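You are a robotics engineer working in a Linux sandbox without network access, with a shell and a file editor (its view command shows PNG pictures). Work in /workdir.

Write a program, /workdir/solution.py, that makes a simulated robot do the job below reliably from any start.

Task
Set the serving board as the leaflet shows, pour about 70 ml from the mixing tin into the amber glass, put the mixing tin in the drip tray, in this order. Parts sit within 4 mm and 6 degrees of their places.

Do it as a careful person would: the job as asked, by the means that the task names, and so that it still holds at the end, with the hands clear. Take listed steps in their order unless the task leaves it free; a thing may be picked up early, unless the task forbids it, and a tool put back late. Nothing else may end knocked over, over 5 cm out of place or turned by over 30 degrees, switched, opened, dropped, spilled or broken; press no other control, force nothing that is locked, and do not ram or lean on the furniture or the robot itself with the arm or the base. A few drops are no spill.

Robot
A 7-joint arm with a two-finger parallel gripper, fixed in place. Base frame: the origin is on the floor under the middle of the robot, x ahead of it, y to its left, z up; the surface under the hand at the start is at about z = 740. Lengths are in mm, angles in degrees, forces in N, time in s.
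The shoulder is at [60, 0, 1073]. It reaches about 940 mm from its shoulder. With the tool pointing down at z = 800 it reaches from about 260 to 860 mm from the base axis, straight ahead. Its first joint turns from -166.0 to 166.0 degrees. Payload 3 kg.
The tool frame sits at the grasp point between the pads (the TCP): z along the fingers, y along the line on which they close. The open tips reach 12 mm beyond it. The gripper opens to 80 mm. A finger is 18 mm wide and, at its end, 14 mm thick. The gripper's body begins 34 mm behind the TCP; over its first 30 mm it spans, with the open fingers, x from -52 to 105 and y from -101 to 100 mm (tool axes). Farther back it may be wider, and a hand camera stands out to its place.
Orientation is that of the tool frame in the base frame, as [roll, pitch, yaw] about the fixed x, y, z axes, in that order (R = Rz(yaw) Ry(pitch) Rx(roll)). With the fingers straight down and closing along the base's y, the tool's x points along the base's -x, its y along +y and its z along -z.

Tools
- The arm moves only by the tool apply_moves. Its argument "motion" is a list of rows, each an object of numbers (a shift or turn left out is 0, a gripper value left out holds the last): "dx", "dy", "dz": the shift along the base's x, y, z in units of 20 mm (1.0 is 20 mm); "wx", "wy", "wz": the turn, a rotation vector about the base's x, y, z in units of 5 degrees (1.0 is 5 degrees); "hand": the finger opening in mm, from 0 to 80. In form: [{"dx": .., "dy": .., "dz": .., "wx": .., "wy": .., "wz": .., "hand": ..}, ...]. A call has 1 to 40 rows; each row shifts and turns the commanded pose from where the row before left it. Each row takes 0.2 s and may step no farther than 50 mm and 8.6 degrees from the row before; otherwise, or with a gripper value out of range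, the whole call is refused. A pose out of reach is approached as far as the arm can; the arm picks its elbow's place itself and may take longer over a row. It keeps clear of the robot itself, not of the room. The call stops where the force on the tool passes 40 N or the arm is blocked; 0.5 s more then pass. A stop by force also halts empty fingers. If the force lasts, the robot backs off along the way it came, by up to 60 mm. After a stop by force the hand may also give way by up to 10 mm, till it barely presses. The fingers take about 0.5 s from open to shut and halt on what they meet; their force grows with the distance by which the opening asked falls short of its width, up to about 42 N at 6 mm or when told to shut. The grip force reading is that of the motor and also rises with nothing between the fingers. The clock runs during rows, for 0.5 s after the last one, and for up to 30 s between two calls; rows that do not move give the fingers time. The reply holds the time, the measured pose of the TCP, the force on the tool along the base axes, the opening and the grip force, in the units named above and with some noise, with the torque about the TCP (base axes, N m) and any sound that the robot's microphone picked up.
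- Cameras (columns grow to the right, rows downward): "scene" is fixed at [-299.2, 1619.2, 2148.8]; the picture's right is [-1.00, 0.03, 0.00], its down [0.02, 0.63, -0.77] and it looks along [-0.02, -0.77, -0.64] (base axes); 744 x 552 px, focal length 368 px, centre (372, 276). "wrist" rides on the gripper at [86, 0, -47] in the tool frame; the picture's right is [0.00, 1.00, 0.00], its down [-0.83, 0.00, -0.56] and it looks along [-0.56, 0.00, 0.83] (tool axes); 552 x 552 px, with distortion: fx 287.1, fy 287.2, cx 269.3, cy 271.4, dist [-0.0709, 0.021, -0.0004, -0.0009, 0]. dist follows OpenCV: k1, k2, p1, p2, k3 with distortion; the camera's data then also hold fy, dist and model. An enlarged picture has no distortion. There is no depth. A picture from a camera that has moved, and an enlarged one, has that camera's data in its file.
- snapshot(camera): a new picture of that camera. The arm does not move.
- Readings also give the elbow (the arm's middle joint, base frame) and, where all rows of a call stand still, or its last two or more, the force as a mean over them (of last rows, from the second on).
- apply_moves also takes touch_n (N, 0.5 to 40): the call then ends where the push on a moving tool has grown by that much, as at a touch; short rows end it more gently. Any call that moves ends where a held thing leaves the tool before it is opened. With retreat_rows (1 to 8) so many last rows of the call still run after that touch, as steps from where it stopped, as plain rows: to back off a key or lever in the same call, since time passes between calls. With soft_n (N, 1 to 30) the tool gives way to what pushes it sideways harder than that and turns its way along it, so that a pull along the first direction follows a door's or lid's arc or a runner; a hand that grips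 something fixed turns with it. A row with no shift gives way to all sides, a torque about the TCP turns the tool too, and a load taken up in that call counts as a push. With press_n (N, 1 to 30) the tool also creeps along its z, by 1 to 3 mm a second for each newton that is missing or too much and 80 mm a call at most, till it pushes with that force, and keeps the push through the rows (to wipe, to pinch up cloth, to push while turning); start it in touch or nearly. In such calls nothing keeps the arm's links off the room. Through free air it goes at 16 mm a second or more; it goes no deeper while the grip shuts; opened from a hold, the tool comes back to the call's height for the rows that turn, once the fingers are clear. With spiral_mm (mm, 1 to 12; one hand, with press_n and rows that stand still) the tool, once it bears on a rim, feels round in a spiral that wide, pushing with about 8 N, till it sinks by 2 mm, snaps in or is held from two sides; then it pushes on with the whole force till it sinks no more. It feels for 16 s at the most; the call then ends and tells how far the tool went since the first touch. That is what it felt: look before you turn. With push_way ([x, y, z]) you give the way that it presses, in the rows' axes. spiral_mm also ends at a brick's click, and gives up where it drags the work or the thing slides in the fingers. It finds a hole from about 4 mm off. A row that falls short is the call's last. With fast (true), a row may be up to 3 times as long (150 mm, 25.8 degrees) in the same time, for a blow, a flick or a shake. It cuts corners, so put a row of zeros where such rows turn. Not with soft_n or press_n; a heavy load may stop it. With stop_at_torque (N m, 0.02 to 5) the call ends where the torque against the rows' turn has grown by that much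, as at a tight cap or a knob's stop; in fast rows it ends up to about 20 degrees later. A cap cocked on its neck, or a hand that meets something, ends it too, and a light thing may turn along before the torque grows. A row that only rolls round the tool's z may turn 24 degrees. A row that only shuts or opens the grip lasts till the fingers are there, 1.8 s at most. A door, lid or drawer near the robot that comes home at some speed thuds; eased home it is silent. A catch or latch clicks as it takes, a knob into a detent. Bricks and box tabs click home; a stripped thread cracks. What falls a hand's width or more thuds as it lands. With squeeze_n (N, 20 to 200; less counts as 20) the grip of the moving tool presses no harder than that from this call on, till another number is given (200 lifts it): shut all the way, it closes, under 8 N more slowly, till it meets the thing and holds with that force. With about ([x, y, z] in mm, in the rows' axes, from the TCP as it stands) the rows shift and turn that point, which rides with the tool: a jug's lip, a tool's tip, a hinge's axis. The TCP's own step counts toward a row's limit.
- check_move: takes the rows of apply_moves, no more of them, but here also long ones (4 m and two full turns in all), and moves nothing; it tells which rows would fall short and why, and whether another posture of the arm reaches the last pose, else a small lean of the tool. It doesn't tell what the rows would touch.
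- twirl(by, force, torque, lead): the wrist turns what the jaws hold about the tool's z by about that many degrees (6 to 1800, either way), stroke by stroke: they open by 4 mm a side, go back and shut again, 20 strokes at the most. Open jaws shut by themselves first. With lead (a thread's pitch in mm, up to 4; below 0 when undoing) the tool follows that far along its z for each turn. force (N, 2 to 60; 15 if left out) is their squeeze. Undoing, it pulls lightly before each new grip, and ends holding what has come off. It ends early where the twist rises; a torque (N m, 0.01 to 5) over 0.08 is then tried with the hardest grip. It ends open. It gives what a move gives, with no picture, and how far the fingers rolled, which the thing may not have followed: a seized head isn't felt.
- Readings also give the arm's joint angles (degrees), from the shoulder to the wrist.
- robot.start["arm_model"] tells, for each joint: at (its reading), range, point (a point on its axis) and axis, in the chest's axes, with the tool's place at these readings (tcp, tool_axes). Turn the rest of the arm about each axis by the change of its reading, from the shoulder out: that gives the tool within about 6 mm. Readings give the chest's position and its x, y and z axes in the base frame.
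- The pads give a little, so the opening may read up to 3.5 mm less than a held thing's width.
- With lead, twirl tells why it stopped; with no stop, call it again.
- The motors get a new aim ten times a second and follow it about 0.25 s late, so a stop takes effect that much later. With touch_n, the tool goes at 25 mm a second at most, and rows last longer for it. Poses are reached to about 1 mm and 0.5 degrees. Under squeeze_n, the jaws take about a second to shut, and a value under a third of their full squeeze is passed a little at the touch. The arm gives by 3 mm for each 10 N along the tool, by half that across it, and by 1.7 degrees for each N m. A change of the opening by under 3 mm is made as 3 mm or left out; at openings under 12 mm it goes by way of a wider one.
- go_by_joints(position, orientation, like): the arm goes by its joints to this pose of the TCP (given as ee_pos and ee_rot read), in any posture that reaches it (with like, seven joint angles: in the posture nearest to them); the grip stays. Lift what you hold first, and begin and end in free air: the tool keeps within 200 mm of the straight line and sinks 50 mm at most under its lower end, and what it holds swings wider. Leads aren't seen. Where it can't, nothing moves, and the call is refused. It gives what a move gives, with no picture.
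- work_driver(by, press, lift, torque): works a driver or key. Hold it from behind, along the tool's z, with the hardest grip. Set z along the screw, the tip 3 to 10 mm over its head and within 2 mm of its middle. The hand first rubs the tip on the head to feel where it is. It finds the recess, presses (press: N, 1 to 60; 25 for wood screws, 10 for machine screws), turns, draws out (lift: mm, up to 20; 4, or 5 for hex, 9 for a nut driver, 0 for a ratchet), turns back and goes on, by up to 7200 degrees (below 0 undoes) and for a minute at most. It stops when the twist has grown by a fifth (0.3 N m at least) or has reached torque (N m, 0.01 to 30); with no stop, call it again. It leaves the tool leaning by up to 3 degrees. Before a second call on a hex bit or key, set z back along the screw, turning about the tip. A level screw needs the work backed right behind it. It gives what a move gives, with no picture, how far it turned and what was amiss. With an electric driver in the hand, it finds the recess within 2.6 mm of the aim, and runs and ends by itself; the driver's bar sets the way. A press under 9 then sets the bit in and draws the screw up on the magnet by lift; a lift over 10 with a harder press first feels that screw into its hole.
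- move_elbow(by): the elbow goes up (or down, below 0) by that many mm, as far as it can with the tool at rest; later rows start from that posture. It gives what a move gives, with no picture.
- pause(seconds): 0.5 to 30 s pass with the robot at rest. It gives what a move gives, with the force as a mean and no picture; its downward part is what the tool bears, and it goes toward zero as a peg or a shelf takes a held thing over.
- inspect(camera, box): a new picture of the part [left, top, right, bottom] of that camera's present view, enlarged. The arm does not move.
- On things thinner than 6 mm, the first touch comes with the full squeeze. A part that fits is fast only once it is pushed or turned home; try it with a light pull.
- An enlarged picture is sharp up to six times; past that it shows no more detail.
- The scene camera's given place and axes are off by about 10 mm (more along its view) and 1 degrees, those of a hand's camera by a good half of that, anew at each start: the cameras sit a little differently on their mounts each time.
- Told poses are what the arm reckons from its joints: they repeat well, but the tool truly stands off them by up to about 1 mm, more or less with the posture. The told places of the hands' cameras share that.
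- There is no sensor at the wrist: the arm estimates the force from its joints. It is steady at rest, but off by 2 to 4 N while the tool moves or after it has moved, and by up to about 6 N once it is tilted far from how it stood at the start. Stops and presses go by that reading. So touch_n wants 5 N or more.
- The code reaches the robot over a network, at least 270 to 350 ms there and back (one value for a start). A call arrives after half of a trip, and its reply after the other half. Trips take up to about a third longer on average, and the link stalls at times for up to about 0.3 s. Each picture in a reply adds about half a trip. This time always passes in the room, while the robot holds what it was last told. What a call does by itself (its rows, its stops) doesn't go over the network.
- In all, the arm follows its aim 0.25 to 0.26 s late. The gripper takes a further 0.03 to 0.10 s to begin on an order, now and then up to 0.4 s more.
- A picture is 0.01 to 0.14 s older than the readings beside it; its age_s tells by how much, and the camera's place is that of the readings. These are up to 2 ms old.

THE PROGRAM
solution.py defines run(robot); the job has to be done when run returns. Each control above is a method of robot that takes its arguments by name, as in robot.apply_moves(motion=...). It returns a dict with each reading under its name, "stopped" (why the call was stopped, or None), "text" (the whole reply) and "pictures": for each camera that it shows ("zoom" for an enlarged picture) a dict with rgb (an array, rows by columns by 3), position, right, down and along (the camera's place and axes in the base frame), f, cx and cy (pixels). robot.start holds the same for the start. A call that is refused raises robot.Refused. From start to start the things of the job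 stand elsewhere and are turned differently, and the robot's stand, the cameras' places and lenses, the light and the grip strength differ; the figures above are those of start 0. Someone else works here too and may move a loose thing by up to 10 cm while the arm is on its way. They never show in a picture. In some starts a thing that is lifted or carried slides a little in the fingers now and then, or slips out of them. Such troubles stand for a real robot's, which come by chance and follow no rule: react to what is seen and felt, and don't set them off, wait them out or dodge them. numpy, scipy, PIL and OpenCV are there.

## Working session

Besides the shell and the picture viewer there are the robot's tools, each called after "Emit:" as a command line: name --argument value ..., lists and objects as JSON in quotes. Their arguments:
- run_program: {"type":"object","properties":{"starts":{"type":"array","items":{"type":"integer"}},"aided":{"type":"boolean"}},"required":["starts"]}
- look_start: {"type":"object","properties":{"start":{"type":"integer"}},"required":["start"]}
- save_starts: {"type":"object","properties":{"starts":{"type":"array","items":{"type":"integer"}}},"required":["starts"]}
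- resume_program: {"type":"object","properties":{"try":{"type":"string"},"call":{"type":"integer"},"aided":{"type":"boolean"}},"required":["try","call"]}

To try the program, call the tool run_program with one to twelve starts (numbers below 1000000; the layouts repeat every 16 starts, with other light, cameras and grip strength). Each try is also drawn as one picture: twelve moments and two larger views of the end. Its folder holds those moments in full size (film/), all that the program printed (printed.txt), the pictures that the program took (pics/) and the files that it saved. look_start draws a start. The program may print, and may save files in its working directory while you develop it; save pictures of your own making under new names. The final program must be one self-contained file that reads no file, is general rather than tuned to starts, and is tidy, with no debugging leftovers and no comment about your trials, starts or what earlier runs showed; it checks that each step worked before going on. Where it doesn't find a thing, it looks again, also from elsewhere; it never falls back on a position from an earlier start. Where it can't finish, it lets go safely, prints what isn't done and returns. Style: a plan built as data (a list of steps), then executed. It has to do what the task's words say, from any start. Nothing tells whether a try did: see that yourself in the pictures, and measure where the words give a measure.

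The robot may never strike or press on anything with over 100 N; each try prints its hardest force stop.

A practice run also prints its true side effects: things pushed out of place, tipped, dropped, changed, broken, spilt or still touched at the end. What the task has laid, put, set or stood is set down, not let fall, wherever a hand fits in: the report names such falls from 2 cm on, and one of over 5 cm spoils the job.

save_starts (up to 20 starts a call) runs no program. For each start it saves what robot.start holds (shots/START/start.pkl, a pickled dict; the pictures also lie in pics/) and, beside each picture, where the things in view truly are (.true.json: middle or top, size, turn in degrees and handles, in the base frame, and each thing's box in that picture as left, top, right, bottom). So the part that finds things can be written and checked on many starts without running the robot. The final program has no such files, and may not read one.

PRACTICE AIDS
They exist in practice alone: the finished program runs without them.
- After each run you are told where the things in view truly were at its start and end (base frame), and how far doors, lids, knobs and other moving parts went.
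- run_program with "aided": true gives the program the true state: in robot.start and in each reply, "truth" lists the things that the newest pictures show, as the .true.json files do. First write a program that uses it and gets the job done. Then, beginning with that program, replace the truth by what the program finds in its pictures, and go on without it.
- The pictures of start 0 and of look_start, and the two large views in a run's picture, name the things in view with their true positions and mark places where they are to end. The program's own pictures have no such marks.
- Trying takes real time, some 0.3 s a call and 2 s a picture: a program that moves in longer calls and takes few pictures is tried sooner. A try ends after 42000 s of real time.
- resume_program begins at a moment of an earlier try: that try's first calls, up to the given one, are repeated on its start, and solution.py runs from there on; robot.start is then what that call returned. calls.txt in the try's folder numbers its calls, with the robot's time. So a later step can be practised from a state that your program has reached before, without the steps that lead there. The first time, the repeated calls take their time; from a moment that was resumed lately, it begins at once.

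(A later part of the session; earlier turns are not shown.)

```bash
cd /workdir && cat src/50_find.py src/55_liquid.py
```

```text
# ---------------------------------------------------------------------------------------------
# Finding things
# ---------------------------------------------------------------------------------------------

def circle(radius, z=0.0, count=24, weight=1.0, at=(0.0, 0.0)):
    """A line of a thing: rows of a point, the tangent there, and the weight it has."""
    around = (np.arange(count) + 0.618 * radius) * 360.0 / count
    return np.c_[radius * level(around) + [*at, z], level(around + 90), np.full(count, weight)]


def rectangle(size, z=0.0, count=6, weight=1.0, at=(0.0, 0.0), share=0.8):
    sides, along = [], share * np.linspace(-1, 1, count)[:, None]
    for azimuth in (0.0, 90.0, 180.0, 270.0):
        points = (level(azimuth) + along * level(azimuth + 90)) * [*size, 0] / 2 + [*at, z]
        sides.append(np.c_[points, np.tile([*level(azimuth + 90), weight], (count, 1))])
    return np.vstack(sides)


def cube_edges(side, middle):
    around = np.vstack([rectangle((side, side), z, 3, share=0.7) for z in (-side / 2, side / 2)])
    edges = np.vstack([around, around[around[:, 3] ** 2 > 0.5][:, [2, 1, 0, 5, 4, 3, 6]]])
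    return edges + [0, 0, middle, 0, 0, 0, 0]


def patch(inner, outer, z=0.0):
    """Spots where a thing shows its hue, and spots around it where it does not."""
    return np.vstack([circle(inner / 2, z, 4), circle(inner, z, 6), circle(outer, z, 8, -0.5)])


def prism(*lines):
    return np.vstack(lines)[:, :3]


def block(size, height):
    return prism(*(rectangle(size, z, 2, share=1) for z in (0, -height)))


def weighed(views, poses, marks, read):
    """The weighted mean of what `read` finds at the marks, for each of a thing's poses.

    A pose is a row of x, y, z, yaw and tilt. Marks that do not show count a little against it.
    """
    result, weights = [], marks[:, 6].astype(np.float32)
    whole = np.maximum(weights, 0)
    for part in np.array_split(poses, len(poses) * len(marks) // 200000 + 1):
        axes = turned(part[:, 3], part[:, 4]).astype(np.float32)
        points = part[:, None, :3].astype(np.float32) + marks[:, :3].astype(np.float32) @ axes
        tangents = marks[:, 3:6].astype(np.float32) @ axes
        found, shown = 0, 0
        for view in views:
            values, clear = read(view, points, tangents)
            found, shown = found + (values * clear) @ weights, shown + clear @ whole
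        result.append(found / (0.8 * shown + 0.2 * len(views) * whole.sum()))
    return np.concatenate(result)


@dataclass
class Kind:
    """What a kind of thing looks like, in its own axes from the middle of its top.

    `body` holds points of its hull. `period` is the turn after which it looks the same again,
    `toppled` the height of its top and its tilt when it lies on its side, `sure` the score that
    it has at least in a close look, and `lifted` more lines that show when it is in the hand.
    """
    height: float
    body: np.ndarray
    lines: tuple
    spots: np.ndarray
    hue: tuple
    period: float = 0.0
    toppled: tuple = ()
    sure: float = 0.75
    lifted: tuple = ()
    shortlist = 1500

    def middle(self, thing):
        return thing.points([0.0, 0.0, -self.height / 2])

    @property
    def radius(self):
        return np.linalg.norm(self.body[:, :2], axis=1).max()

    def edges_at(self, view, points, tangents, blur):
        return view.edge_along(points, tangents, blur)

    def line_score(self, views, poses, blur, rough=False):
        marks = self.lines[0][::2] if rough else np.vstack(self.lines)
        return weighed(views, poses, marks, lambda *where: self.edges_at(*where, blur))

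    def hue_score(self, views, poses):
        return 0.4 * weighed(views, poses, self.spots, lambda view, at, _: view.like(at, self.hue))


class ClearCube(Kind):
    """A clear cube with rounded edges, known by its outline and by the calm around that."""
    shortlist = 20000

    def edges_at(self, view, points, tangents, blur):
        normals = np.cross(tangents, points - view.eye.astype(np.float32))
        normals /= np.linalg.norm(normals, axis=-1, keepdims=True)
        facing = (normals * (points - points.mean(-2, keepdims=True))).sum(-1)
        normals *= np.sign(facing)[..., None]
        on, clear = view.edge_along(points + ICE_ROUNDING * normals, tangents, blur)
        beyond = view.edge_along(points + (ICE_ROUNDING + 2.5 * blur) * normals, tangents, blur)[0]
        return 1.5 * on - abs(beyond), clear * (abs(facing) > ICE / 2 - ICE_ROUNDING)


def glass(hue):
    return Kind(GLASS_HEIGHT, prism(circle(GLASS), circle(GLASS, -GLASS_HEIGHT)),
                (circle(GLASS), circle(GLASS_BORE)), patch(18, 75, -50), hue,
                lifted=(circle(GLASS, -GLASS_HEIGHT),))


def tray(size, height, hue, period):
    lines = (rectangle(size, -1, 8), rectangle(np.subtract(size, 9), -3, 8, 0.3))
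    spots = patch(0.4 * min(size), 0.75 * max(size))
    return Kind(height, block(size, height), lines, spots, hue, period)


# Hues are log(red / green) and log(green / blue), followed by the spread of each.
TABLE_HUE, GREY = (-0.13, 0.17, 0.08, 0.13), (0.0, 0.01, 0.08, 0.11)
HOLLOW = Kind(BOARD_HEIGHT, None, (circle(RECESSES["end recess"][1]),), patch(20, 90),
              (0.19, 0.16, 0.1, 0.12))
ICE_FROM_ABOVE = Kind(ICE, None, (rectangle((ICE, ICE), -ICE_ROUNDING, 8, share=0.75),),
                      patch(9, 50), GREY, 90.0)
KINDS = {
    "board": Kind(BOARD_HEIGHT, block(BOARD_SIZE, BOARD_HEIGHT),
                  (np.vstack([circle(radius, at=at) for at, radius in RECESSES.values()]),
                   rectangle(BOARD_SIZE, count=8), rectangle(LABEL_SIZE, count=3, at=LABEL_AT)),
                  np.vstack([rectangle((26, 5), count=2, at=LABEL_AT),
                             rectangle((64, 26), count=2, weight=-0.5, at=LABEL_AT)]),
                  (0.2, 0.7, 0.3, 0.4), 360.0),
    "drip tray": tray(DRIP_TRAY_SIZE, DRIP_TRAY_HEIGHT, (0.9, 0.06, 0.4, 0.25), 90.0),
    "ice tray": tray(ICE_TRAY_SIZE, ICE_TRAY_HEIGHT, GREY, 180.0),
    "amber glass": glass((0.33, 0.8, 0.25, 0.4)),
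    "soda glass": glass((-0.07, 0.11, 0.1, 0.12)),
    "mixing tin": Kind(TIN_HEIGHT, prism(*(circle(TIN + s * (TIN_FOOT - TIN), -s * TIN_HEIGHT)
                                           for s in np.linspace(0, 1, 12))),
                       (circle(TIN), circle(TIN_BORE)), patch(18, 75, -10), (0.03, 0.1, 0.07, 0.2)),
    "lime": Kind(LIME_HEIGHT, prism(circle(LIME), circle(0.7 * LIME, -LIME_HEIGHT)),
                 (circle(LIME, count=36),), patch(19, 38), (-0.03, 0.45, 0.09, 0.25)),
    "strainer rest": Kind(REST_HEIGHT, prism(circle(REST), circle(REST + 3, -REST_HEIGHT)),
                          (circle(REST), circle(REST_BORE)), patch(14, 52, -6), GREY),
    "strainer": Kind(STRAINER_HEIGHT, prism(circle(STRAINER), circle(STRAINER, -STRAINER_BAND),
                                            circle(4.7, -STRAINER_HEIGHT)),
                     (circle(STRAINER), circle(26.2), circle(23.3, -3.0),
                      circle(STRAINER, -STRAINER_BAND, weight=0.4)),
                     patch(14, 48, -6), GREY, toppled=(31.7, 51.5), sure=1.0),
    "ice block": ClearCube(ICE, block((ICE, ICE), ICE),
                           (cube_edges(ICE - 2 * ICE_ROUNDING, -ICE / 2),), patch(9, 50), GREY, 90.0),
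}


def kind_of(name):
    return KINDS[name.rstrip(" 0123456789")]


def spread(poses, *offsets):
    """Each pose with every mix of the offsets to x, y, z, yaw and tilt."""
    mixes = np.stack(np.meshgrid(*offsets, indexing="ij"), -1).reshape(-1, 5)
    return (np.reshape(poses, (-1, 1, 5)) + mixes).reshape(-1, 5)


def distinct(poses, scores, count, gap):
    """The best poses that lie at least `gap` apart."""
    chosen, scores = [], scores.copy()
    while len(chosen) < count and len(scores) and scores.max() > -np.inf:
        chosen.append(poses[scores.argmax()])
        scores[np.hypot(*(poses[:, :2] - chosen[-1][:2]).T) < gap] = -np.inf
    return chosen


def refine(views, kind, pose, blurs=(2.0, 1.0), rise=False, turn=True):
    """Shifts and turns a pose till the thing's lines lie best on the pictures' edges."""
    lever = np.radians(np.linalg.norm(kind.lines[0][:, :2], axis=1).max())
    turns, tilts = bool(turn and (kind.period or pose[4])), bool(turn and pose[4])
    free = np.array([1, 1, rise or tilts, turns / lever, tilts / lever])
    for blur in blurs:
        for step in (blur, blur / 2, blur / 4):
            for _ in range(4):
                near = spread(pose, *([0, -step * f, step * f] if f else [0] for f in free))
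                scores = kind.line_score(views, near, blur)
                pose = near[scores.argmax()]
                if scores.argmax() == 0:
                    break
    score = scores.max() + kind.hue_score(views, pose[None])[0]
    return Thing(pose[:3], wrap(pose[3]), pose[4], float(score))


def candidates(views, kind, floor, count=5, blurs=(2.0, 1.0)):
    """The likeliest places of a thing that rests on one of the floor points, best first."""
    things = []
    for height, tilt in [(kind.height, 0.0), kind.toppled][:1 + bool(kind.toppled)]:
        poses = np.c_[floor + height * UP, np.zeros((len(floor), 2))]
        hues, period = kind.hue_score(views, poses), 360.0 if tilt else kind.period
        if period:
            keep = np.argsort(-hues)[:kind.shortlist]
            yaws = np.arange(0, period, 15.0 if tilt else 6.0)
            poses, hues = spread(poses[keep], 0, 0, 0, yaws, tilt), np.repeat(hues[keep], len(yaws))
        scores = kind.line_score(views, poses, blurs[0], rough=True) + hues
        starts = distinct(poses, scores, count, 7 * blurs[0])
        things += [refine(views, kind, pose, blurs) for pose in starts]
    things.sort(key=lambda thing: -thing.score)
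    return [thing for rank, thing in enumerate(things)
            if all(apart(thing.top, better.top) > 10 for better in things[:rank])]


def find_board(views, floor):
    """The board, by trying each round hollow as one of its large recesses."""
    kind, poses = KINDS["board"], []
    yaws = np.arange(0, 360, 2.0)
    for hollow in candidates(views, HOLLOW, floor, 8):
        for name in ("end recess", "middle recess"):
            tops = hollow.top - np.r_[RECESSES[name][0], 0] @ turned(yaws, 0.0)
            poses.append(np.c_[tops, yaws, 0 * yaws])
    poses = np.vstack(poses)
    scores = kind.line_score(views, poses, 2.0) + kind.hue_score(views, poses)
    return refine(views, kind, poses[scores.argmax()])


def table_points(middle, radius, pitch=3.0):
    ticks = np.arange(-radius, radius + pitch, pitch)
    offsets = np.stack(np.meshgrid(ticks, ticks, 0.0), -1).reshape(-1, 3)
    return at_height(middle, TABLE) + offsets[np.linalg.norm(offsets, axis=1) <= radius]


# ---------------------------------------------------------------------------------------------
# The liquid in the tin
# ---------------------------------------------------------------------------------------------

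def tin_bore(depth):
    return TIN_BORE + (TIN_FOOT_BORE - TIN_BORE) * depth / TIN_DEPTH


def volume_below(depth):
    top, foot = tin_bore(depth), TIN_FOOT_BORE
    return np.pi / 3 * (TIN_DEPTH - depth) * (top * top + top * foot + foot * foot) / 1000


def volume_kept(tilt):
    """What the tin can hold when it is tilted this far."""
    depths = np.linspace(0, TIN_DEPTH, 400)
    radii = tin_bore(depths)
    chord = np.clip((TIN_BORE - depths / np.tan(np.radians(tilt))) / radii, -1, 1)
    areas = radii ** 2 * (np.arccos(chord) - chord * np.sqrt(1 - chord ** 2))
    return areas.mean() * TIN_DEPTH / 1000


def tilt_keeping(volume):
    return brentq(lambda tilt: volume_kept(tilt) - np.clip(volume, 2.0, 225.0), 1.0, 90.0)


def volume_seen(view, tin):
    """What the upright tin holds, from where its far wall turns from grey to the liquid's yellow."""
    depths = np.arange(10.0, TIN_DEPTH, 0.1)[:, None, None]
    arc = level(azimuth_of(tin.top - view.eye) + np.arange(-70.0, 71.0, 2.0))
    pixels = view.pixels(tin.top + tin_bore(depths) * arc - depths * UP)
    red, green, blue = np.moveaxis(view.sample(view.logs, pixels), -1, 0)
    rises = gaussian_filter1d((red + green) / 2 - blue, 10, axis=0, order=1) * 100
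    rise = (rises * view.sample(view.clear, pixels)).mean(1)
    if rise.max() < 0.15:
        raise Trouble("the level in the tin cannot be seen")
    return volume_below(depths.flat[rise.argmax()])
```

```bash
cd /workdir && cat src/60_scene.py dev/hooks.py dev/mk.sh dev/ed.py
```

```text
# ---------------------------------------------------------------------------------------------
# Keeping track of the table
# ---------------------------------------------------------------------------------------------

# Places of the camera round the board: outward, leftward, turn and lean of the hand.
SURVEY = ((40, 230, 90, 10), (-150, 240, 125, 15), (-180, 0, 180, 5), (-20, 0, 180, 20),
          (-150, -240, 235, 15), (40, -230, 270, 10), (110, 0, 350, 30))
SWEEPS = ((-20.0, 25.0, 70.0), (95.0, 48.0, 2.0, -45.0, -90.0, -135.0))
FLOORS = {"board": BOARD_HEIGHT, "drip tray": TRAY_FLOOR, "ice tray": TRAY_FLOOR}
LOOSE = ("soda glass", "amber glass", "mixing tin", "lime", "strainer", "strainer rest")
CLOSE, HELD = (1.0, 0.5), 0.45


@dataclass
class Hold:
    """How a thing sits in the hand: the hand's lean when the thing is upright, and the way from
    the TCP to the thing's top then (ahead, left, up)."""
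    name: str
    lean: float
    offset: np.ndarray

    @property
    def sideways(self):
        return self.lean > 58

    def frame(self, axes):
        """The thing's axes as columns, for the given axes of the tool."""
        return axes @ tool_axes(0.0, self.lean).T

    def pose_for(self, top, heading, tilt=0.0, roll=0.0):
        pose = Pose(top, heading, self.lean - tilt, roll)
        return pose.shifted(-self.frame(pose.axes) @ self.offset)

    @property
    def load(self):
        return (self.offset + kind_of(self.name).body) @ tool_axes(0.0, self.lean)


class Scene:
    """What stands where, kept up to date by looking."""

    def __init__(self, arm):
        self.arm, self.lens = arm, arm.robot.start["pictures"]["wrist"]
        self.mount, self.sweep_views, self.surveys, self.fresh = np.zeros(6), [], 0, False
        self.things, self.hold, self.placed, self.doubts = {}, None, {}, []
        self.ice_left, self.clutter, self.table = 6, None, None

    def __getitem__(self, name):
        if name not in self.things:
            raise Missing(f"the {name} has not been found")
        return self.things[name]

    def held(self):
        point, axes = self.arm.measured()
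        frame = self.hold.frame(axes)
        top, tilt = point + frame @ self.hold.offset, np.degrees(np.arccos(min(frame[2, 2], 1)))
        if tilt < 3:
            return Thing(top, azimuth_of(frame[:, 0]))
        return Thing(top, azimuth_of(frame[:, 2]), tilt)

    def floor(self, middle, radius, pitch=3.0):
        """Points that a thing may rest on."""
        points = table_points(middle, radius, pitch)
        for name in FLOORS.keys() & self.things.keys():
            points[self.within(name, points), 2] += FLOORS[name]
        for at, _ in RECESSES.values():
            off = (points - self["board"].points([*at, 0]))[:, :2]
            points[np.hypot(*off.T) < 6, 2] -= RECESS_DEPTH
        return points

    def within(self, name, points):
        local = (points - self[name].top) @ turned(self[name].yaw, 0.0).T
        return (abs(local) < KINDS[name].body.max(0))[..., :2].all(-1)

    def room(self, *without):
        """The height map of all but the named things."""
        room = copy.copy(self.clutter)
        for name in self.things.keys() - without:
            body = self[name].points(kind_of(name).body)
            room.build(room.covered(body), np.ceil(body[:, 2].max() / 2) * 2)
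        return room

    def free_spots(self, *without):
        room = self.room(*without)
        inland = room.distance_to(~self.table | (room.heights > 0)) > 45
        return room.points()[::12, ::12][inland[::12, ::12]]

    def picture(self, at=None, size=None, of_held=False):
        """A new picture; enlarged to span `size` round the point `at`, if that is given."""
        point, axes = self.arm.measured()
        hiding = [point + body @ axes.T for body in hand_bodies(self.arm.opening)]
        if self.hold and not of_held:
            hiding.append(point + self.hold.load @ axes.T)
        if at is None:
            reply = self.arm.robot.snapshot(camera="wrist")
            return View(reply["pictures"]["wrist"], hiding, self.mount)
        x, y, z = ((at - point) @ axes - CAMERA_AT) @ CAMERA_AXES
        scale, whole = self.lens["f"] / max(z, 20.0), len(self.lens["rgb"])
        half = np.clip(scale * size / 2, whole / 12, whole / 2)
        middle = np.clip(np.array([self.lens["cx"] + scale * x, self.lens["cy"] + scale * y]),
                         half, whole - half)
        box = [int(value) for value in (*(middle - half), *(middle + half))]
        reply = self.arm.robot.inspect(camera="wrist", box=box)
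        return View(reply["pictures"]["zoom"], hiding, self.mount)

    def sweep(self):
        """Looks round for the board."""
        linkage, boards = self.arm.linkage, []
        for bearings in SWEEPS:
            here = linkage.bearing(self.arm.point)
            for bearing in min(bearings, bearings[::-1], key=lambda way: abs(way[0] - here)):
                point = at_height(linkage.shoulder + 420 * level(bearing), 1230.0)
                self.arm.travel(Pose(point, bearing + 180, 5.0))
                view, floor = self.picture(), table_points(linkage.shoulder, 950.0, 4.0)
                shown = view.sample(view.clear, view.pixels(floor)) > 0
                boards.append(find_board([view], floor[shown]))
                self.sweep_views.append(view)
            best = max(boards, key=lambda board: board.score)
            if best.score > 0.65:
                return best
        raise Missing("the board is nowhere to be seen")

    def survey(self):
        """Looks at the table from all sides, each time from other places, and finds everything."""
        linkage, views, closer = self.arm.linkage, [], []
        ice_tray = self.things.get("ice tray") if self.ice_left else None
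        board = self.things.pop("board", None) or self.sweep()
        bearing = linkage.bearing(board.top)
        middle = linkage.at_reach(board.top, min(620.0, apart(board.top, linkage.shoulder)))
        middle += min(self.surveys, 1) * 40 * level(bearing + 140 * self.surveys)
        self.surveys += 1
        for outward, leftward, turn, lean in SURVEY:
            eye = middle + outward * level(bearing) + leftward * level(bearing + 90)
            pose = Pose(at_height(eye, 1200.0), bearing + turn, lean)
            pose = pose.shifted(-pose.axes @ CAMERA_AT)
            if linkage.ease([pose]) > 2:
                self.arm.travel(pose)
                views.append(self.picture())
                if ice_tray:
                    closer.append(self.picture(ice_tray.top, 440.0))
        if not self.mount.any():
            self.mount = fit_mount(views)
        for view in views + self.sweep_views:
            view.remount(self.mount)
        self.identify(views, closer, board)
        self.map_clutter(views + self.sweep_views)
        self.sweep_views, self.fresh = [], True

    def identify(self, views, closer, board):
        board = max(find_board(views, table_points(board.top, 250.0)),
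                    refine(views, KINDS["board"], board.row), key=lambda thing: thing.score)
        if board.score < (0.65 if self.placed else 0.85):
            raise Missing("the board is not where it seemed to be")
        self.things = {"board": board}
        for name in ("drip tray", "ice tray"):
            found = candidates(views, KINDS[name], table_points(board.top, 480.0))[0]
            if found.score > 0.85:
                self.things[name] = found
        for name, step in self.placed.items():
            self.things[name] = step.goal(self)
        floor = self.floor(board.top, 480.0)
        claims = [(name, thing) for name in LOOSE if name not in self.placed
                  for thing in candidates(views, KINDS[name], floor, 6) if thing.score > 0.7]
        if self.ice_left:
            floor = self.floor(self["ice tray"].top, min(190.0 + 120 * len(self.doubts), 430.0), 3.5)
            blocks = candidates(closer or views, KINDS["ice block"], floor, 20)
            claims += [(f"ice block {number}", block) for block in blocks if block.score > 0.42
                       for number in range(self.ice_left)]
        for name, thing in sorted(claims, key=self.merit, reverse=True):
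            if name not in self.things and not self.overlaps(name, thing):
                self.things[name] = thing

    def merit(self, claim):
        """A find counts for less where a close look has failed, and the strainer's plain rest
        for less than the strainer, whose rim it passes for."""
        name, thing = claim
        failed = sum(kind is kind_of(name) and apart(top, thing.top) < 15
                     for kind, top in self.doubts)
        return thing.score - 0.2 * failed - 0.07 * (name == "strainer rest")

    def overlaps(self, name, thing):
        kind = kind_of(name)
        return any(apart(kind.middle(thing), kind_of(other).middle(self[other]))
                   < 0.7 * (kind.radius + kind_of(other).radius)
                   for other in self.things.keys() - FLOORS.keys())

    def map_clutter(self, views):
        """Maps what else hides the table. The wider a thing is, the taller it is taken to be."""
        clutter = self.clutter = HeightMap(self["board"].top)
        floor = clutter.points()
        likes, clears = np.swapaxes([view.like(floor, TABLE_HUE) for view in views], 0, 1)
        bare = cv2.GaussianBlur((likes * clears).sum(0) / (clears.sum(0) + 0.1), (0, 0), 1.2)
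        _, regions, sizes, _ = cv2.connectedComponentsWithStats((bare > 0.5).astype(np.uint8))
        self.table = clutter.covered(floor[regions == 1 + sizes[1:, cv2.CC_STAT_AREA].argmax()])
        unknown = clutter.distance_to(self.room().heights > 0) > 10
        inside = clutter.distance_to(~(self.table & unknown & (bare < 0.22)))
        for width, margin, height in ((6.0, 6.0, 36.0), (36.0, 60.0, 80.0), (60.0, 10.0, 170.0)):
            clutter.build(clutter.distance_to(inside > width) <= margin, TABLE + height)

    def examine(self, name):
        """Looks closely for a loose thing at and about its place."""
        kind, thought = kind_of(name), self[name]
        view = self.picture(thought.top, 125.0)
        found = candidates([view], kind, self.floor(kind.middle(thought), 26.0, 1.5), 3, CLOSE)[0]
        if found.score < kind.sure:
            self.doubts.append((kind, thought.top))
            raise Missing(f"the {name} is not where it was")
        self.things[name] = found
        return found

    def confirm(self, name, view, rise=False):
        """Makes sure that a thing is within a few mm of its place, and tells just where."""
        found = refine([view], kind_of(name), self[name].row, (2.0, *CLOSE), rise)
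        if found.score < 0.55:
            raise Missing(f"the {name} is not where it should be")
        return found

    def check_neighbours(self):
        """Makes sure that the tall things under the hand have not been moved."""
        if self.fresh:
            self.fresh = False
            return
        view = self.picture()
        for name in self.things.keys() - self.placed.keys():
            kind, thing = kind_of(name), self[name]
            shown = view.sample(view.clear, view.pixels(thing.points(kind.lines[0][:, :3])))
            if (kind.height > 100 and apart(thing.top, self.arm.point) < 260 and shown.mean() > 0.8
                    and refine([view], kind, thing.row).score < 0.7):
                raise Missing(f"the {name} seems to have been moved")

    def check_hold(self):
        """Sees whether the held thing has slid or swung. Tells whether it was seen at all."""
        hold, (point, axes) = self.hold, self.arm.measured()
        view, kind = self.picture(self.held().top, 130.0, of_held=True), kind_of(hold.name)
        kind = replace(kind, lines=kind.lines + kind.lifted)

        def best(changes, blur):
            frames = axes @ tool_axes(0.0, hold.lean + changes[:, 3]).transpose(0, 2, 1)
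            tops = point + np.einsum("nij,nj->ni", frames, hold.offset + changes[:, :3])
            tilts = np.degrees(np.arccos(np.minimum(frames[:, 2, 2], 1)))
            scores = kind.line_score([view], np.c_[tops, azimuth_of(frames[..., 2]), tilts], blur)
            return scores.max(), changes[scores.argmax()]

        nearby = np.arange(-1.0, 1.1, 0.25)
        found = best(spread(np.zeros(5), range(-6, 7), 0, range(-30, 5), range(-12, 13, 2), 0), 1.0)
        stayed, moved = (best(spread(change, nearby, 0, nearby, nearby, 0), 0.5)
                         for change in (np.zeros(5), found[1]))
        if moved[0] > max(stayed[0] + 0.15, HELD):
            hold.offset, hold.lean = hold.offset + moved[1][:3], hold.lean + moved[1][3]
        return max(stayed[0], moved[0]) > HELD


# ---- practice hooks ----
import pickle as _pk, time as _tm, traceback as _tb
_NAMES={'serving board':'board','garnish lime':'lime','cone strainer':'strainer'}
_LOG=[]; _ST={'truth':[], 't':0, 'tag':'', 'n':0}
np.set_printoptions(precision=1,suppress=True,linewidth=200)
def _true(name,near):
    base=name.rstrip(' 0123456789'); c=[t for t in _ST['truth'] if _NAMES.get(t['name'],t['name'])==base and 'centre' in t]
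    return min(c,key=lambda t:np.linalg.norm(np.array(t['centre'])-near)) if c else None
def _cmp(name,thing):
    mid=kind_of(name).middle(thing); t=_true(name,mid)
    return '' if t is None else f" err {mid-t['centre']} yaw {wrap(thing.yaw-t['yaw'],90):.0f} tilt {t['tilt']}"
def _say(*a): print(f"   [{_ST['t']:.0f}|{_ST['n']}]",*a,flush=True)
class _Proxy:
    def __init__(s,r): s.r=r; s.start=r.start; s.Refused=r.Refused
    def __getattr__(s,k):
        f=getattr(s.r,k)
        def g(**kw):
            r=f(**kw); _ST['n']+=1; _ST['truth']=r.get('truth',_ST['truth']); _ST['t']=r.get('t',_ST['t']); _ST['last']=r
            if r.get('stopped'): _say('stopped:',r['stopped'][8:60],r.get('contact_force'),r.get('ee_pos'))
            if r.get('sound'): _say('sound',r['sound'])
            return r
        return g
def _wrap(cls,name,after=None,before=None):
    f=getattr(cls,name)
    def g(self,*a,**k):
        old=_ST['tag']; _ST['tag']=name if name!='picture' else old
        if before: before(self,*a,**k)
        try: r=f(self,*a,**k)
        finally: _ST['tag']=old
        if after: after(self,r,*a,**k)
        return r
    setattr(cls,name,g)
def _pic(s,v,*a,**k):
    p=dict(list(_ST['last']['pictures'].values())[-1]); p['rgb']=cv2.imencode('.jpg',p['rgb'],[cv2.IMWRITE_JPEG_QUALITY,97,cv2.IMWRITE_JPEG_SAMPLING_FACTOR,cv2.IMWRITE_JPEG_SAMPLING_FACTOR_444])[1]
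    _LOG.append(dict(tag=_ST['tag'],n=_ST['n'],t=_ST['t'],pic=p,hiding=v.hiding,mount=s.mount,truth=_ST['truth'],reading={k:x for k,x in s.arm.reading.items() if k not in('pictures','truth')},
        things={k:t.row for k,t in s.things.items()},hold=s.hold and (s.hold.name,s.hold.lean,s.hold.offset.copy(),s.held().row)))
_wrap(Scene,'picture',_pic)
_wrap(Scene,'survey',lambda s,r:_say('survey mount',s.mount,{k[:3]+k[-2:]:round(t.score,2) for k,t in s.things.items()}))
_wrap(Scene,'examine',lambda s,r,n:_say('examine',n,f'{s[n].score:.2f}',s[n].row,_cmp(n,s[n])))
_wrap(Scene,'confirm',lambda s,r,n,v,**k:_say('confirm',n,f'{r.score:.2f}',r.row,_cmp(n,r)))
_wrap(Scene,'check_hold',lambda s,r:_say('hold',r,s.hold.offset,round(s.hold.lean,1),'op',s.arm.opening,s.arm.reading['gripper_force'],'top',s.held().top,_cmp(s.hold.name,s.held())))
_wrap(Scene,'check_neighbours')
_wrap(Worker,'take',before=lambda w,h,p:_say('take',h.name,h.offset,'lean',round(p.lean),'turn',round(w.planner.turn(p))))
_wrap(Worker,'volume_in_tin',lambda w,r:_say('volume',round(r,1)))
_wrap(Worker,'tip',before=lambda w,h,s,v,k:_say('tip turn',round(wrap(h-w.arm.linkage.bearing(w.scene['strainer'].top))),s,round(tilt_keeping(v),1),round(tilt_keeping(k),1)))
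_wrap(Worker,'look_down_on')
def _ice(w,r,step):
    g=_true(step.onto,w.scene[step.onto].top); b=w.scene['board']
    if g: _say('ice',[(list(np.round((np.array(t['centre'])-g['centre'])@turned(b.yaw,0.).T,1).tolist()),round(wrap(t['yaw']-b.yaw,90)),t['tilt']) for t in _ST['truth'] if t['name']=='ice block' and apart(t['centre'],g['centre'])<25])
_wrap(Worker,'see_ice',_ice); _wrap(Worker,'drop')
_wrap(Worker,'let_go',before=lambda w:_say('release',w.scene.held().top,_cmp(w.scene.hold.name,w.scene.held()),'j',np.round(w.arm.reading['joint angles'][:3])))
PLAN=[replace(s,skill=getattr(Worker,s.skill.__name__)) for s in PLAN]
_wrap(Worker,'__init__',lambda w,r,robot:_ST.update(w=w))
_run=run
def _side_views(w):
    G=w.scene['amber glass'].top; K=w.arm.linkage; _ST['tag']='glass side'; n=0
    for da in (180,130,230,90,270):
        hd=K.bearing(G)+da; p=Pose(G+UP*110+250*level(hd)-tool_axes(hd,-20.)@CAMERA_AT,hd,-20.)
        if n<3 and K.ease([p,p.raised_to(1050)])>3: w.arm.travel(p); w.scene.picture(G-UP*85,130.); n+=1
    w.rise()
def run(robot):
    global PLAN
    PLAN=[s for i,s in enumerate(PLAN) if i in STEPS]
    try:
        _run(_Proxy(robot))
        if 16 in STEPS and not _ST['w'].scene.hold: _side_views(_ST['w'])
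    except Exception: _tb.print_exc(); print(_tb.format_exc())
    finally: _pk.dump(_LOG,open('log.pkl','wb'))
#!/bin/bash
# mk.sh            -> clean solution ; mk.sh 'range(12)' [extra.py] -> with hooks
cd /workdir; cat src/*.py > solution.py
if [ -n "$1" ]; then cat dev/hooks.py $2 >> solution.py; echo "STEPS=list($1)" >> solution.py; fi
python -m py_compile solution.py && wc -l solution.py
def sub(p,*pairs):
    p='/workdir/'+p; s=open(p).read()
    for a,b in pairs:
        assert s.count(a)==1,(p,a,s.count(a))
        s=s.replace(a,b)
    open(p,'w').write(s)
def between(p,a,b,new):
    p='/workdir/'+p; s=open(p).read(); i=s.index(a); j=s.index(b,i) if b else len(s)
    open(p,'w').write(s[:i]+new+s[j:])
```

```bash
cd /workdir && cat src/70_skills.py src/80_plan.py
```

```text
# ---------------------------------------------------------------------------------------------
# Taking, setting down and pouring
# ---------------------------------------------------------------------------------------------

@dataclass(frozen=True)
class Grip:
    """The openings on the way to a thing, asked for on it and read on it, how far below its top
    the pads reach, and how far past its place it may be pushed when it is set down."""
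    wide: float
    shut: float
    width: float
    reach: float
    push: float = 3.0


GRIPS = {"soda glass": Grip(78.0, 0.0, 57.5, 32.0), "amber glass": Grip(78.0, 0.0, 57.5, 32.0),
         "mixing tin": Grip(78.0, 0.0, 54.8, 32.0), "strainer": Grip(76.0, 0.0, 58.0, 12.5),
         "ice block": Grip(42.0, 0.0, 28.1, 18.0), "lime": Grip(68.0, 50.5, 50.5, 9.5, 0.0)}
LEANS = np.arange(-30.0, 41.0, 10.0)
SIDE_LEAN, SIDE_OFFSET, SIDE_APPROACH = 75.0, (4.0, 0.0, 55.0), 30.0
SIDE_TURNS = (-120.0, -105.0, -90.0, -75.0, -60.0, -45.0, 70.0, 85.0, 100.0, 115.0, 130.0)
UNFIT = -7.0
CARRY, GENTLY = dict(speed=200.0, spin=40.0), dict(speed=120.0, spin=25.0)
# The lip stays this far short of the strainer's middle, and this much liquid stays in the tin over
# what a level surface at the lip would leave.
LIP_SHORT, CLING = 9.0, 9.0


def grip_of(name):
    return GRIPS[name.rstrip(" 0123456789")]


def pad_drop(lean):
    """How far the lowest corner of a pad lies under the TCP."""
    return TIP * np.cos(np.radians(lean)) + PAD_HALF_WIDTH * abs(np.sin(np.radians(lean)))


def top_holds(name):
    """Holds from above, as deep as the pads may reach and the gripper's body allows."""
    radians = np.radians(LEANS)
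    room = (28 - kind_of(name).radius * abs(np.sin(radians))) / np.cos(radians)
    depths = np.minimum(grip_of(name).reach - pad_drop(LEANS), room)
    return [Hold(name, lean, depth * UP) for lean, depth in zip(LEANS, depths)]


def stand_off(pose):
    """From where the hand comes to a grip at this pose, once it is down at its height."""
    return pose.shifted(-SIDE_APPROACH * (pose.lean > 58) * level(pose.heading))


def pouring_pose(hold, mouth, heading, roll, gap=6.0):
    """The tin rolled over the strainer's mouth, as low as it can go with this gap."""
    pose, side = hold.pose_for(mouth, heading, roll=roll), np.copysign(1, roll)
    lip = hold.frame(pose.axes) @ [0, -side * TIN, 0]
    pose = pose.shifted(LIP_SHORT * level(heading + 90 * side) - lip)
    skin = np.vstack([hold.load, HAND_SKIN, finger_skin(2 * TIN)]) @ pose.axes.T + pose.point - mouth
    beside = np.maximum(np.hypot(skin[:, 0], skin[:, 1]) - STRAINER - 2, 0)
    return pose.shifted((gap - 1.5 * beside - skin[:, 2]).max() * UP)


class Planner:
    """Chooses holds and poses that the arm reaches with ease and that leave the hand room."""

    def __init__(self, scene):
        self.scene, self.linkage, self.tried = scene, scene.arm.linkage, []

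    def turn(self, pose):
        return wrap(pose.heading - self.linkage.bearing(pose.point))

    def poses(self, hold, thing):
        """The poses in which the hand has this hold on the thing where it is."""
        if thing.tilt:
            return [hold.pose_for(thing.top, thing.yaw, thing.tilt),
                    hold.pose_for(thing.top, thing.yaw + 180, -thing.tilt)]
        headings = thing.yaw + np.arange(0.0, 360.0, kind_of(hold.name).period or 15.0)
        if hold.sideways:
            headings = self.linkage.bearing(thing.top) + np.array(SIDE_TURNS)
        return [hold.pose_for(thing.top, heading) for heading in headings]

    def rate(self, name, groups, *without):
        """Rates groups of poses, all of one size."""
        poses, room = sum(groups, []), self.scene.room(name, *without)
        rating = rate_poses(self.linkage, room, poses, grip_of(name).wide)
        if poses[0].lean > 58:
            behind = [stand_off(pose) for pose in poses]
            rating = np.minimum(rating, rate_poses(self.linkage, room, behind, grip_of(name).wide))
        else:
            rating -= [0.05 * abs(p.lean - 10) - 0.003 * abs(self.turn(p)) for p in poses]
        return (rating - self.worn(poses)).reshape(len(groups), -1)

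    def worn(self, poses):
        """What poses lose for being like those that have been tried in this step."""
        return [3.0 * sum(apart(p.point, old.point) < 20 and abs(wrap(p.heading - old.heading)) < 40
                          for old in self.tried) for p in poses]

    def under(self, thing):
        """The trays that the thing is in."""
        return [tray for tray in FLOORS.keys() & self.scene.things.keys() - {"board"}
                if self.scene.within(tray, thing.top)]

    def top_grip(self, name, goal, onto=None, *without):
        """The rating, hold and pose of the grip from above that suits the goal too."""
        holds = top_holds(name)
        picks = [self.poses(hold, self.scene[name]) for hold in holds]
        picking = self.rate(name, picks, *self.under(self.scene[name]), *without)
        putting = self.rate(name, [self.poses(hold, goal) for hold in holds], onto, *without)
        rating = np.minimum(picking.max(1), putting.max(1))
        best = rating.argmax()
        return rating[best], holds[best], picks[best][picking[best].argmax()]

    def put_down(self, goals, *onto):
        """The rating, goal and pose that are best for the thing in the hand."""
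        hold, here = self.scene.hold, self.scene.arm.pose
        groups = [self.poses(hold, goal) for goal in goals]
        rating = self.rate(hold.name, groups, *onto)
        if hold.sideways:
            rating[:, np.sign(SIDE_TURNS) != np.sign(self.turn(here))] = -np.inf
        liking = rating - 0.5 * np.sqrt(np.arange(len(goals)))[:, None]
        row, column = np.unravel_index(liking.argmax(), rating.shape)
        return rating[row, column], goals[row], groups[row][column]

    def pours(self, hold):
        """For each way that the hand may point: the rating, heading and side of the best pour."""
        mouth, room = self.scene["strainer"].top, self.scene.room(hold.name, "amber glass", "strainer")
        ways = list(itertools.product(np.arange(-130.0, 131.0, 10.0), (-1, 1)))
        bearing, rolls = self.linkage.bearing(mouth), (1.0, 25.0, 45.0, 65.0, 86.0)
        poses = [pouring_pose(hold, mouth, bearing + turn, side * roll)
                 for turn, side in ways for roll in rolls]
        ratings = rate_poses(self.linkage, room, poses, 2 * TIN, hold.load)
        ratings = ratings.reshape(-1, len(rolls)).min(1)
        return {way: max((rating, bearing + turn, side) for rating, (turn, side) in zip(ratings, ways)
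                         if turn * way > 0) for way in (-1, 1)}

    def side_grip(self, places):
        """The rating, place and pose that are best for taking the tin from the side to pour."""
        hold = Hold("mixing tin", SIDE_LEAN, np.array(SIDE_OFFSET))
        groups, pours = [self.poses(hold, place) for place in places], self.pours(hold)
        rating = self.rate(hold.name, groups)
        rating = np.minimum(rating, [pours[np.sign(turn)][0] for turn in SIDE_TURNS]) + rating / 100
        row, column = np.unravel_index(rating.argmax(), rating.shape)
        return rating[row, column], places[row], hold, groups[row][column]


class Worker:
    """Carries out the steps, and checks each part of them."""

    def __init__(self, robot):
        self.arm = Arm(robot)
        self.scene = Scene(self.arm)
        self.planner = Planner(self.scene)
        self.origin, self.first_volume = None, None

    def pace(self):
        return GENTLY if self.scene.hold and self.scene.hold.name == "mixing tin" else CARRY

    def come_over(self, pose):
        self.planner.tried.append(pose)
        self.arm.travel(pose.raised_to(TRAVEL_HEIGHT), **self.pace())
        self.scene.check_neighbours()

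    def rise(self):
        pose = self.arm.pose
        if not self.scene.hold and pose.point[2] < TABLE + TIN_HEIGHT:
            pose = stand_off(pose)
        self.arm.move(pose, pose.raised_to(max(TRAVEL_HEIGHT, pose.point[2])), **self.pace())

    def holds_on(self):
        """Whether the thing is still in the hand. A soft thing cannot be felt there."""
        grip = grip_of(self.scene.hold.name)
        return self.scene.check_hold() if grip.shut else abs(self.arm.opening - grip.width) < 5

    def see_hold(self):
        """Notes how the thing sits in the hand. Ice only has to be there, as it is let fall."""
        name = self.scene.hold.name
        if not self.holds_on():
            raise Trouble(f"the {name} has left the hand")
        if not grip_of(name).shut and not name.startswith("ice"):
            self.scene.check_hold()

    def let_go(self):
        scene, name = self.scene, self.scene.hold.name
        scene.things[name], scene.hold = scene.held(), None
        self.arm.grip(grip_of(name).wide)

    def take(self, hold, planned):
        """Looks closely at a thing, grips it, lifts it a little and makes sure of the hold."""
        arm, scene, name, grip = self.arm, self.scene, hold.name, grip_of(hold.name)
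        thought, hover = scene[name], stand_off(planned)
        peak = thought.points(kind_of(name).body)[:, 2].max()
        arm.grip(grip.wide)
        self.come_over(hover)
        arm.move(hover.raised_to(peak + max(45, 105 - (hover.axes @ CAMERA_AT)[2])))
        thing = scene.examine(name)
        if apart(thing.top, thought.top) > 9 or abs(thing.tilt - thought.tilt) > 20:
            raise Trouble(f"the {name} has shifted")
        if thing.tilt or kind_of(name).period:
            pose = min(self.planner.poses(hold, thing),
                       key=lambda p: abs(wrap(p.heading - planned.heading)))
        else:
            pose = hold.pose_for(thing.top, planned.heading)
        arm.settle(stand_off(pose).raised_to(peak + 24))
        if apart(scene.confirm(name, scene.picture(thing.top, 100.0)).top, thing.top) > 5:
            raise Trouble(f"the {name} has shifted")
        if arm.feel_down(pose.point[2]) or (hold.sideways and arm.feel_to(pose)):
            raise Trouble(f"the hand met something on its way to the {name}")
        arm.settle(pose)
        arm.grip(grip.shut)
        if abs(arm.opening - grip.width) > 2.5:
            arm.grip(grip.wide)
            raise Trouble(f"the fingers did not close well on the {name}")
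        scene.hold, self.origin, depth = hold, scene.things.pop(name), hold.offset[2]
        arm.move(pose.shifted(45 * UP), **GENTLY)
        self.see_hold()
        if depth - hold.offset[2] > 0.5 * grip.reach:
            arm.feel_down(pose.point[2])
            self.let_go()
            raise Trouble(f"the {name} has slid too far in the fingers")

    def lower(self, goal, heading):
        """Lowers the held thing till it bears, and lets go once it is down at the goal."""
        arm, scene, name = self.arm, self.scene, self.scene.hold.name
        pose = scene.hold.pose_for(goal.top, heading)

        def short():
            return scene.held().top[2] - goal.top[2]

        arm.settle(pose.shifted(30 * UP))
        arm.feel_down(pose.point[2] - grip_of(name).push, step=2.5)
        if short() > 3:
            self.see_hold()
        if short() > 5 and name.endswith("glass"):
            arm.press_down(force=8.0, spiral=4.0)
        if short() > 5:
            raise Missing(f"the {name} does not go down to its place")
        self.let_go()
        scene[name].top[2] = goal.top[2]

    def spots(self, name, near):
        """Free places on the table for a thing, the nearest first."""
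        spots = sorted(self.scene.free_spots(name), key=lambda spot: apart(spot, near))
        if not spots:
            raise Trouble(f"there is no free place for the {name}")
        return [Thing(spot + kind_of(name).height * UP, 30.0 * n) for n, spot in enumerate(spots)]

    def set_aside(self, places=None):
        """Sets the held thing down by feel; at or near where it was, unless places are given."""
        arm, name = self.arm, self.scene.hold.name
        places = places or [self.origin][bool(self.origin.tilt):] + self.spots(name, self.origin.top)
        rating, _, pose = self.planner.put_down(places[:160], *self.planner.under(places[0]))
        if rating < UNFIT:
            raise Trouble(f"the hand has no room to set the {name} down")
        arm.travel(pose.raised_to(TRAVEL_HEIGHT), **self.pace())
        arm.move(pose.shifted(35 * UP), **self.pace())
        arm.feel_down(pose.point[2] - 2 * grip_of(name).push, step=2.5)
        self.let_go()
        self.rise()

    def move_tin_clear(self):
        """Stands the tin where it is out of the way and easy to take from the side."""
        spots = self.spots("mixing tin", self.scene["board"].top)[:240]
        place = self.planner.side_grip(spots[::1 + len(spots) // 80])[1]
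        self.take(*self.planner.top_grip("mixing tin", place)[1:])
        self.set_aside([place])

    def fetch(self, step):
        """Sees to it that the hand holds the step's thing in a way that suits its goal."""
        scene, planner, goal = self.scene, self.planner, step.goal(self.scene)
        if scene.hold:
            if scene.hold.name.startswith(step.name) and planner.put_down([goal], step.onto)[0] > 3:
                return
            self.set_aside()
        names = [name for name in scene.things if name.rstrip(" 0123456789") == step.name]
        plans = [planner.top_grip(name, goal, step.onto) for name in names or [step.name]]
        rating, hold, pose = max(plans, key=lambda plan: plan[0])
        if rating < 3 and planner.top_grip(hold.name, goal, step.onto, "mixing tin")[0] > rating + 3:
            self.move_tin_clear()
            rating, hold, pose = planner.top_grip(hold.name, goal, step.onto)
        if rating < UNFIT:
            raise Missing(f"the hand has no room for the {step.name}")
        self.take(hold, pose)

    def aim(self, step):
        """Brings the held thing over its goal and looks at both. Gives the hand's heading."""
        scene, kind = self.scene, kind_of(step.name)
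        _, goal, pose = self.planner.put_down([step.goal(scene)], step.onto)
        self.come_over(pose)
        self.arm.move(pose.shifted(160 * UP), **self.pace())
        self.see_hold()
        if not scene.hold.sideways:
            size = min(2 * kind_of(step.onto).radius + 40, 240.0)
            view = scene.picture(goal.top - kind.height * UP, size)
            scene.things[step.onto] = scene.confirm(step.onto, view)
        return pose.heading

    def look_down_on(self, point, size):
        """An enlarged picture from straight above the point, with the hand turned little."""
        here, linkage = self.arm.pose, self.arm.linkage
        poses = [Pose(at_height(point, TRAVEL_HEIGHT), here.heading + turn, lean)
                 for turn in sorted(range(-150, 181, 30), key=abs) for lean in (20.0, 34.0, 5.0)]
        poses = [pose.shifted(-pose.axes @ CAMERA_AT * [1, 1, 0]) for pose in poses]
        rating = np.minimum(linkage.solve(*columns_of(poses))[0], 8) - self.planner.worn(poses)
        pose = poses[rating.argmax()]
        self.arm.travel(pose)
        self.planner.tried.append(pose)
        return self.scene.picture(point, size)

    def put(self, step):
        scene = self.scene
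        self.fetch(step)
        heading = self.aim(step)
        self.lower(step.goal(scene), heading)
        self.rise()
        view = self.look_down_on(scene[step.name].top, 200.0)
        if step.onto in FLOORS:
            scene.things[step.onto] = scene.confirm(step.onto, view)
        seen, goal = scene.confirm(step.name, view, rise=True), step.goal(scene)
        scene.things[step.name] = scene.confirm(step.name, view)
        if apart(seen.top, goal.top) > 3.5 or abs(seen.top[2] - goal.top[2]) > 7:
            raise Missing(f"the {step.name} stands off its place")
        scene.placed[step.name] = step

    def drop(self, step):
        """Lets an ice block into a glass from just above the rim, as the fingers do not fit in."""
        arm, scene = self.arm, self.scene
        self.fetch(step)
        heading = self.aim(step)
        pose = scene.hold.pose_for(step.goal(scene).top, heading)
        pose = pose.raised_to(scene[step.onto].top[2] + pad_drop(pose.lean) + 2.5)
        arm.settle(pose.shifted(30 * UP))
        if arm.feel_down(pose.point[2]):
            raise Missing(f"the ice block does not pass the rim of the {step.onto}")
        arm.settle(pose)
        self.see_hold()
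        name = scene.hold.name
        self.let_go()
        del scene.things[name]
        scene.ice_left -= 1

    def see_ice(self, step):
        """Makes sure that the stack of ice in a glass has the height that it should."""
        scene, aside = self.scene, np.arange(-9.0, 9.1, 0.5)
        view = self.look_down_on(step.goal(scene).top, 80.0)
        poses = spread(step.goal(scene).row, aside, aside, 0, np.arange(-45.0, 45.0, 3.0), 0)
        scores = ICE_FROM_ABOVE.line_score([view], poses, 0.4)
        if scores.max() < 0.62:
            raise Trouble(f"the top ice block is not seen in the {step.onto}")

    def take_tin_from_side(self):
        if self.scene.hold:
            self.set_aside()
        rating, _, hold, pose = self.planner.side_grip([self.scene["mixing tin"]])
        if rating < 7:
            self.move_tin_clear()
            rating, _, hold, pose = self.planner.side_grip([self.scene["mixing tin"]])
        if rating < 0:
            raise Missing("the hand has no room to pour with the mixing tin")
        self.take(hold, pose)

    def volume_in_tin(self):
        self.arm.wait(1.0)
        self.see_hold()
        tin = self.scene.held()
        return volume_seen(self.scene.picture(tin.top - 60 * UP, 130.0, of_held=True), tin)

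    def tip(self, heading, side, volume, keep):
        """Rolls the tin over the strainer till it would keep that much, and back upright."""
        arm, scene = self.arm, self.scene
        first, last = tilt_keeping(volume) - 6, tilt_keeping(keep)

        def poses(tilts):
            return [pouring_pose(scene.hold, scene["strainer"].top, heading, side * max(tilt, 1e-3),
                                 6 + 0.5 * max(first - tilt, 0)) for tilt in tilts]

        def eased(start, end, rows):
            return start + (end - start) * (1 - np.cos(np.linspace(0, np.pi, rows + 1)[1:])) / 2

        arm.travel(poses([0.0])[0], **GENTLY)
        stopped = arm.follow(poses(eased(0.0, first, 16)))
        if not stopped and scene.check_hold():
            flow = np.linspace(first, last, 2 + int((last - first) / 1.2))
            stopped = arm.follow(poses([*flow, *[last] * 10, *eased(last, 0.0, 14)]))
        if abs(arm.pose.roll) > 1:
            arm.follow(poses(eased(abs(arm.pose.roll), 0.0, 16)))
            raise Trouble(f"the pour was broken off ({stopped or 'the tin is not seen well'})")

    def pour(self, step):
        scene = self.scene
        if not (scene.hold and scene.hold.sideways):
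            self.take_tin_from_side()
        volume = self.volume_in_tin()
        self.first_volume = self.first_volume or volume
        wanted = max(self.first_volume - step.volume, 0.0)
        keep = wanted - CLING
        _, heading, side = self.planner.pours(scene.hold)[np.sign(self.planner.turn(self.arm.pose))]
        for _ in range(3):
            if volume < wanted + 4:
                print(f"Poured {self.first_volume - volume:.0f} ml.")
                return
            self.tip(heading, side, volume, keep)
            volume = self.volume_in_tin()
            keep -= volume - wanted
        raise Trouble("too little comes out of the tin")

    def recover(self, survey):
        """Brings the hand back to a safe height, and looks at the table anew if that is asked."""
        arm, scene = self.arm, self.scene
        if scene.hold:
            arm.wait(0.6)
            if not self.holds_on():
                arm.grip(grip_of(scene.hold.name).wide)
                scene.things[scene.hold.name], scene.hold = self.origin, None
        self.rise()
        if survey:
            if scene.hold:
                self.set_aside()
            scene.survey()


# ---------------------------------------------------------------------------------------------
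# The plan
# ---------------------------------------------------------------------------------------------

@dataclass(frozen=True)
class Step:
    """`skill` is done with the thing `name`, whose top is to end at `at` from the top of `onto`."""
    words: str
    skill: object
    name: str
    onto: str
    at: tuple = (0.0, 0.0, 0.0)
    volume: float = 0.0

    def goal(self, scene):
        return Thing(scene[self.onto].points(self.at), scene["board"].yaw)


def into_recess(name, recess):
    at = (*RECESSES[recess][0], KINDS[name].height - RECESS_DEPTH)
    return Step(f"the {name} in the {recess}", Worker.put, name, "board", at)


def ice_into(name):
    steps = []
    for count in (1, 2, 3):
        steps += [Step(f"ice block {count} into the {name}", Worker.drop, "ice block", name,
                       (0.0, 0.0, GRIPS["ice block"].reach + 2.5)),
                  Step(f"a stack of {count} in the {name}", Worker.see_ice, "ice block", name,
                       (0.0, 0.0, GLASS_FLOOR + count * ICE - GLASS_HEIGHT))]
    return steps


PLAN = [
    into_recess("soda glass", "end recess"),
    into_recess("amber glass", "middle recess"),
    *ice_into("amber glass"),
    *ice_into("soda glass"),
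    into_recess("lime", "small recess"),
    Step("the strainer on the amber glass", Worker.put, "strainer", "amber glass",
         (0.0, 0.0, STRAINER_BAND)),
    Step("70 ml in the amber glass", Worker.pour, "mixing tin", "strainer", volume=70.0),
    Step("the mixing tin in the drip tray", Worker.put, "mixing tin", "drip tray",
         (0.0, 0.0, TIN_HEIGHT + TRAY_FLOOR - DRIP_TRAY_HEIGHT)),
]
ATTEMPTS = 8


def carry_out(worker, step, refused):
    """Tries a step till it has worked. Tells whether it has."""
    worker.planner.tried.clear()
    troubled, unsure = False, not worker.scene.things
    for _ in range(ATTEMPTS):
        try:
            if troubled or unsure:
                worker.recover(unsure)
            unsure = False
            step.skill(worker, step)
            return True
        except (Trouble, refused) as trouble:
            print(f"Trouble with {step.words}: {trouble}.")
            troubled, unsure = True, unsure or isinstance(trouble, Missing)
    return False


def run(robot):
    worker = Worker(robot)
    for count, step in enumerate(PLAN):
        if not carry_out(worker, step, robot.Refused):
            try:
                worker.recover(False)
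                if worker.scene.hold:
                    worker.set_aside()
            except (Trouble, robot.Refused) as trouble:
                print(f"Trouble with letting go: {trouble}.")
            print("Not done: " + "; ".join(step.words for step in PLAN[count:]) + ".")
            return
        print(f"Done: {step.words}.")
```

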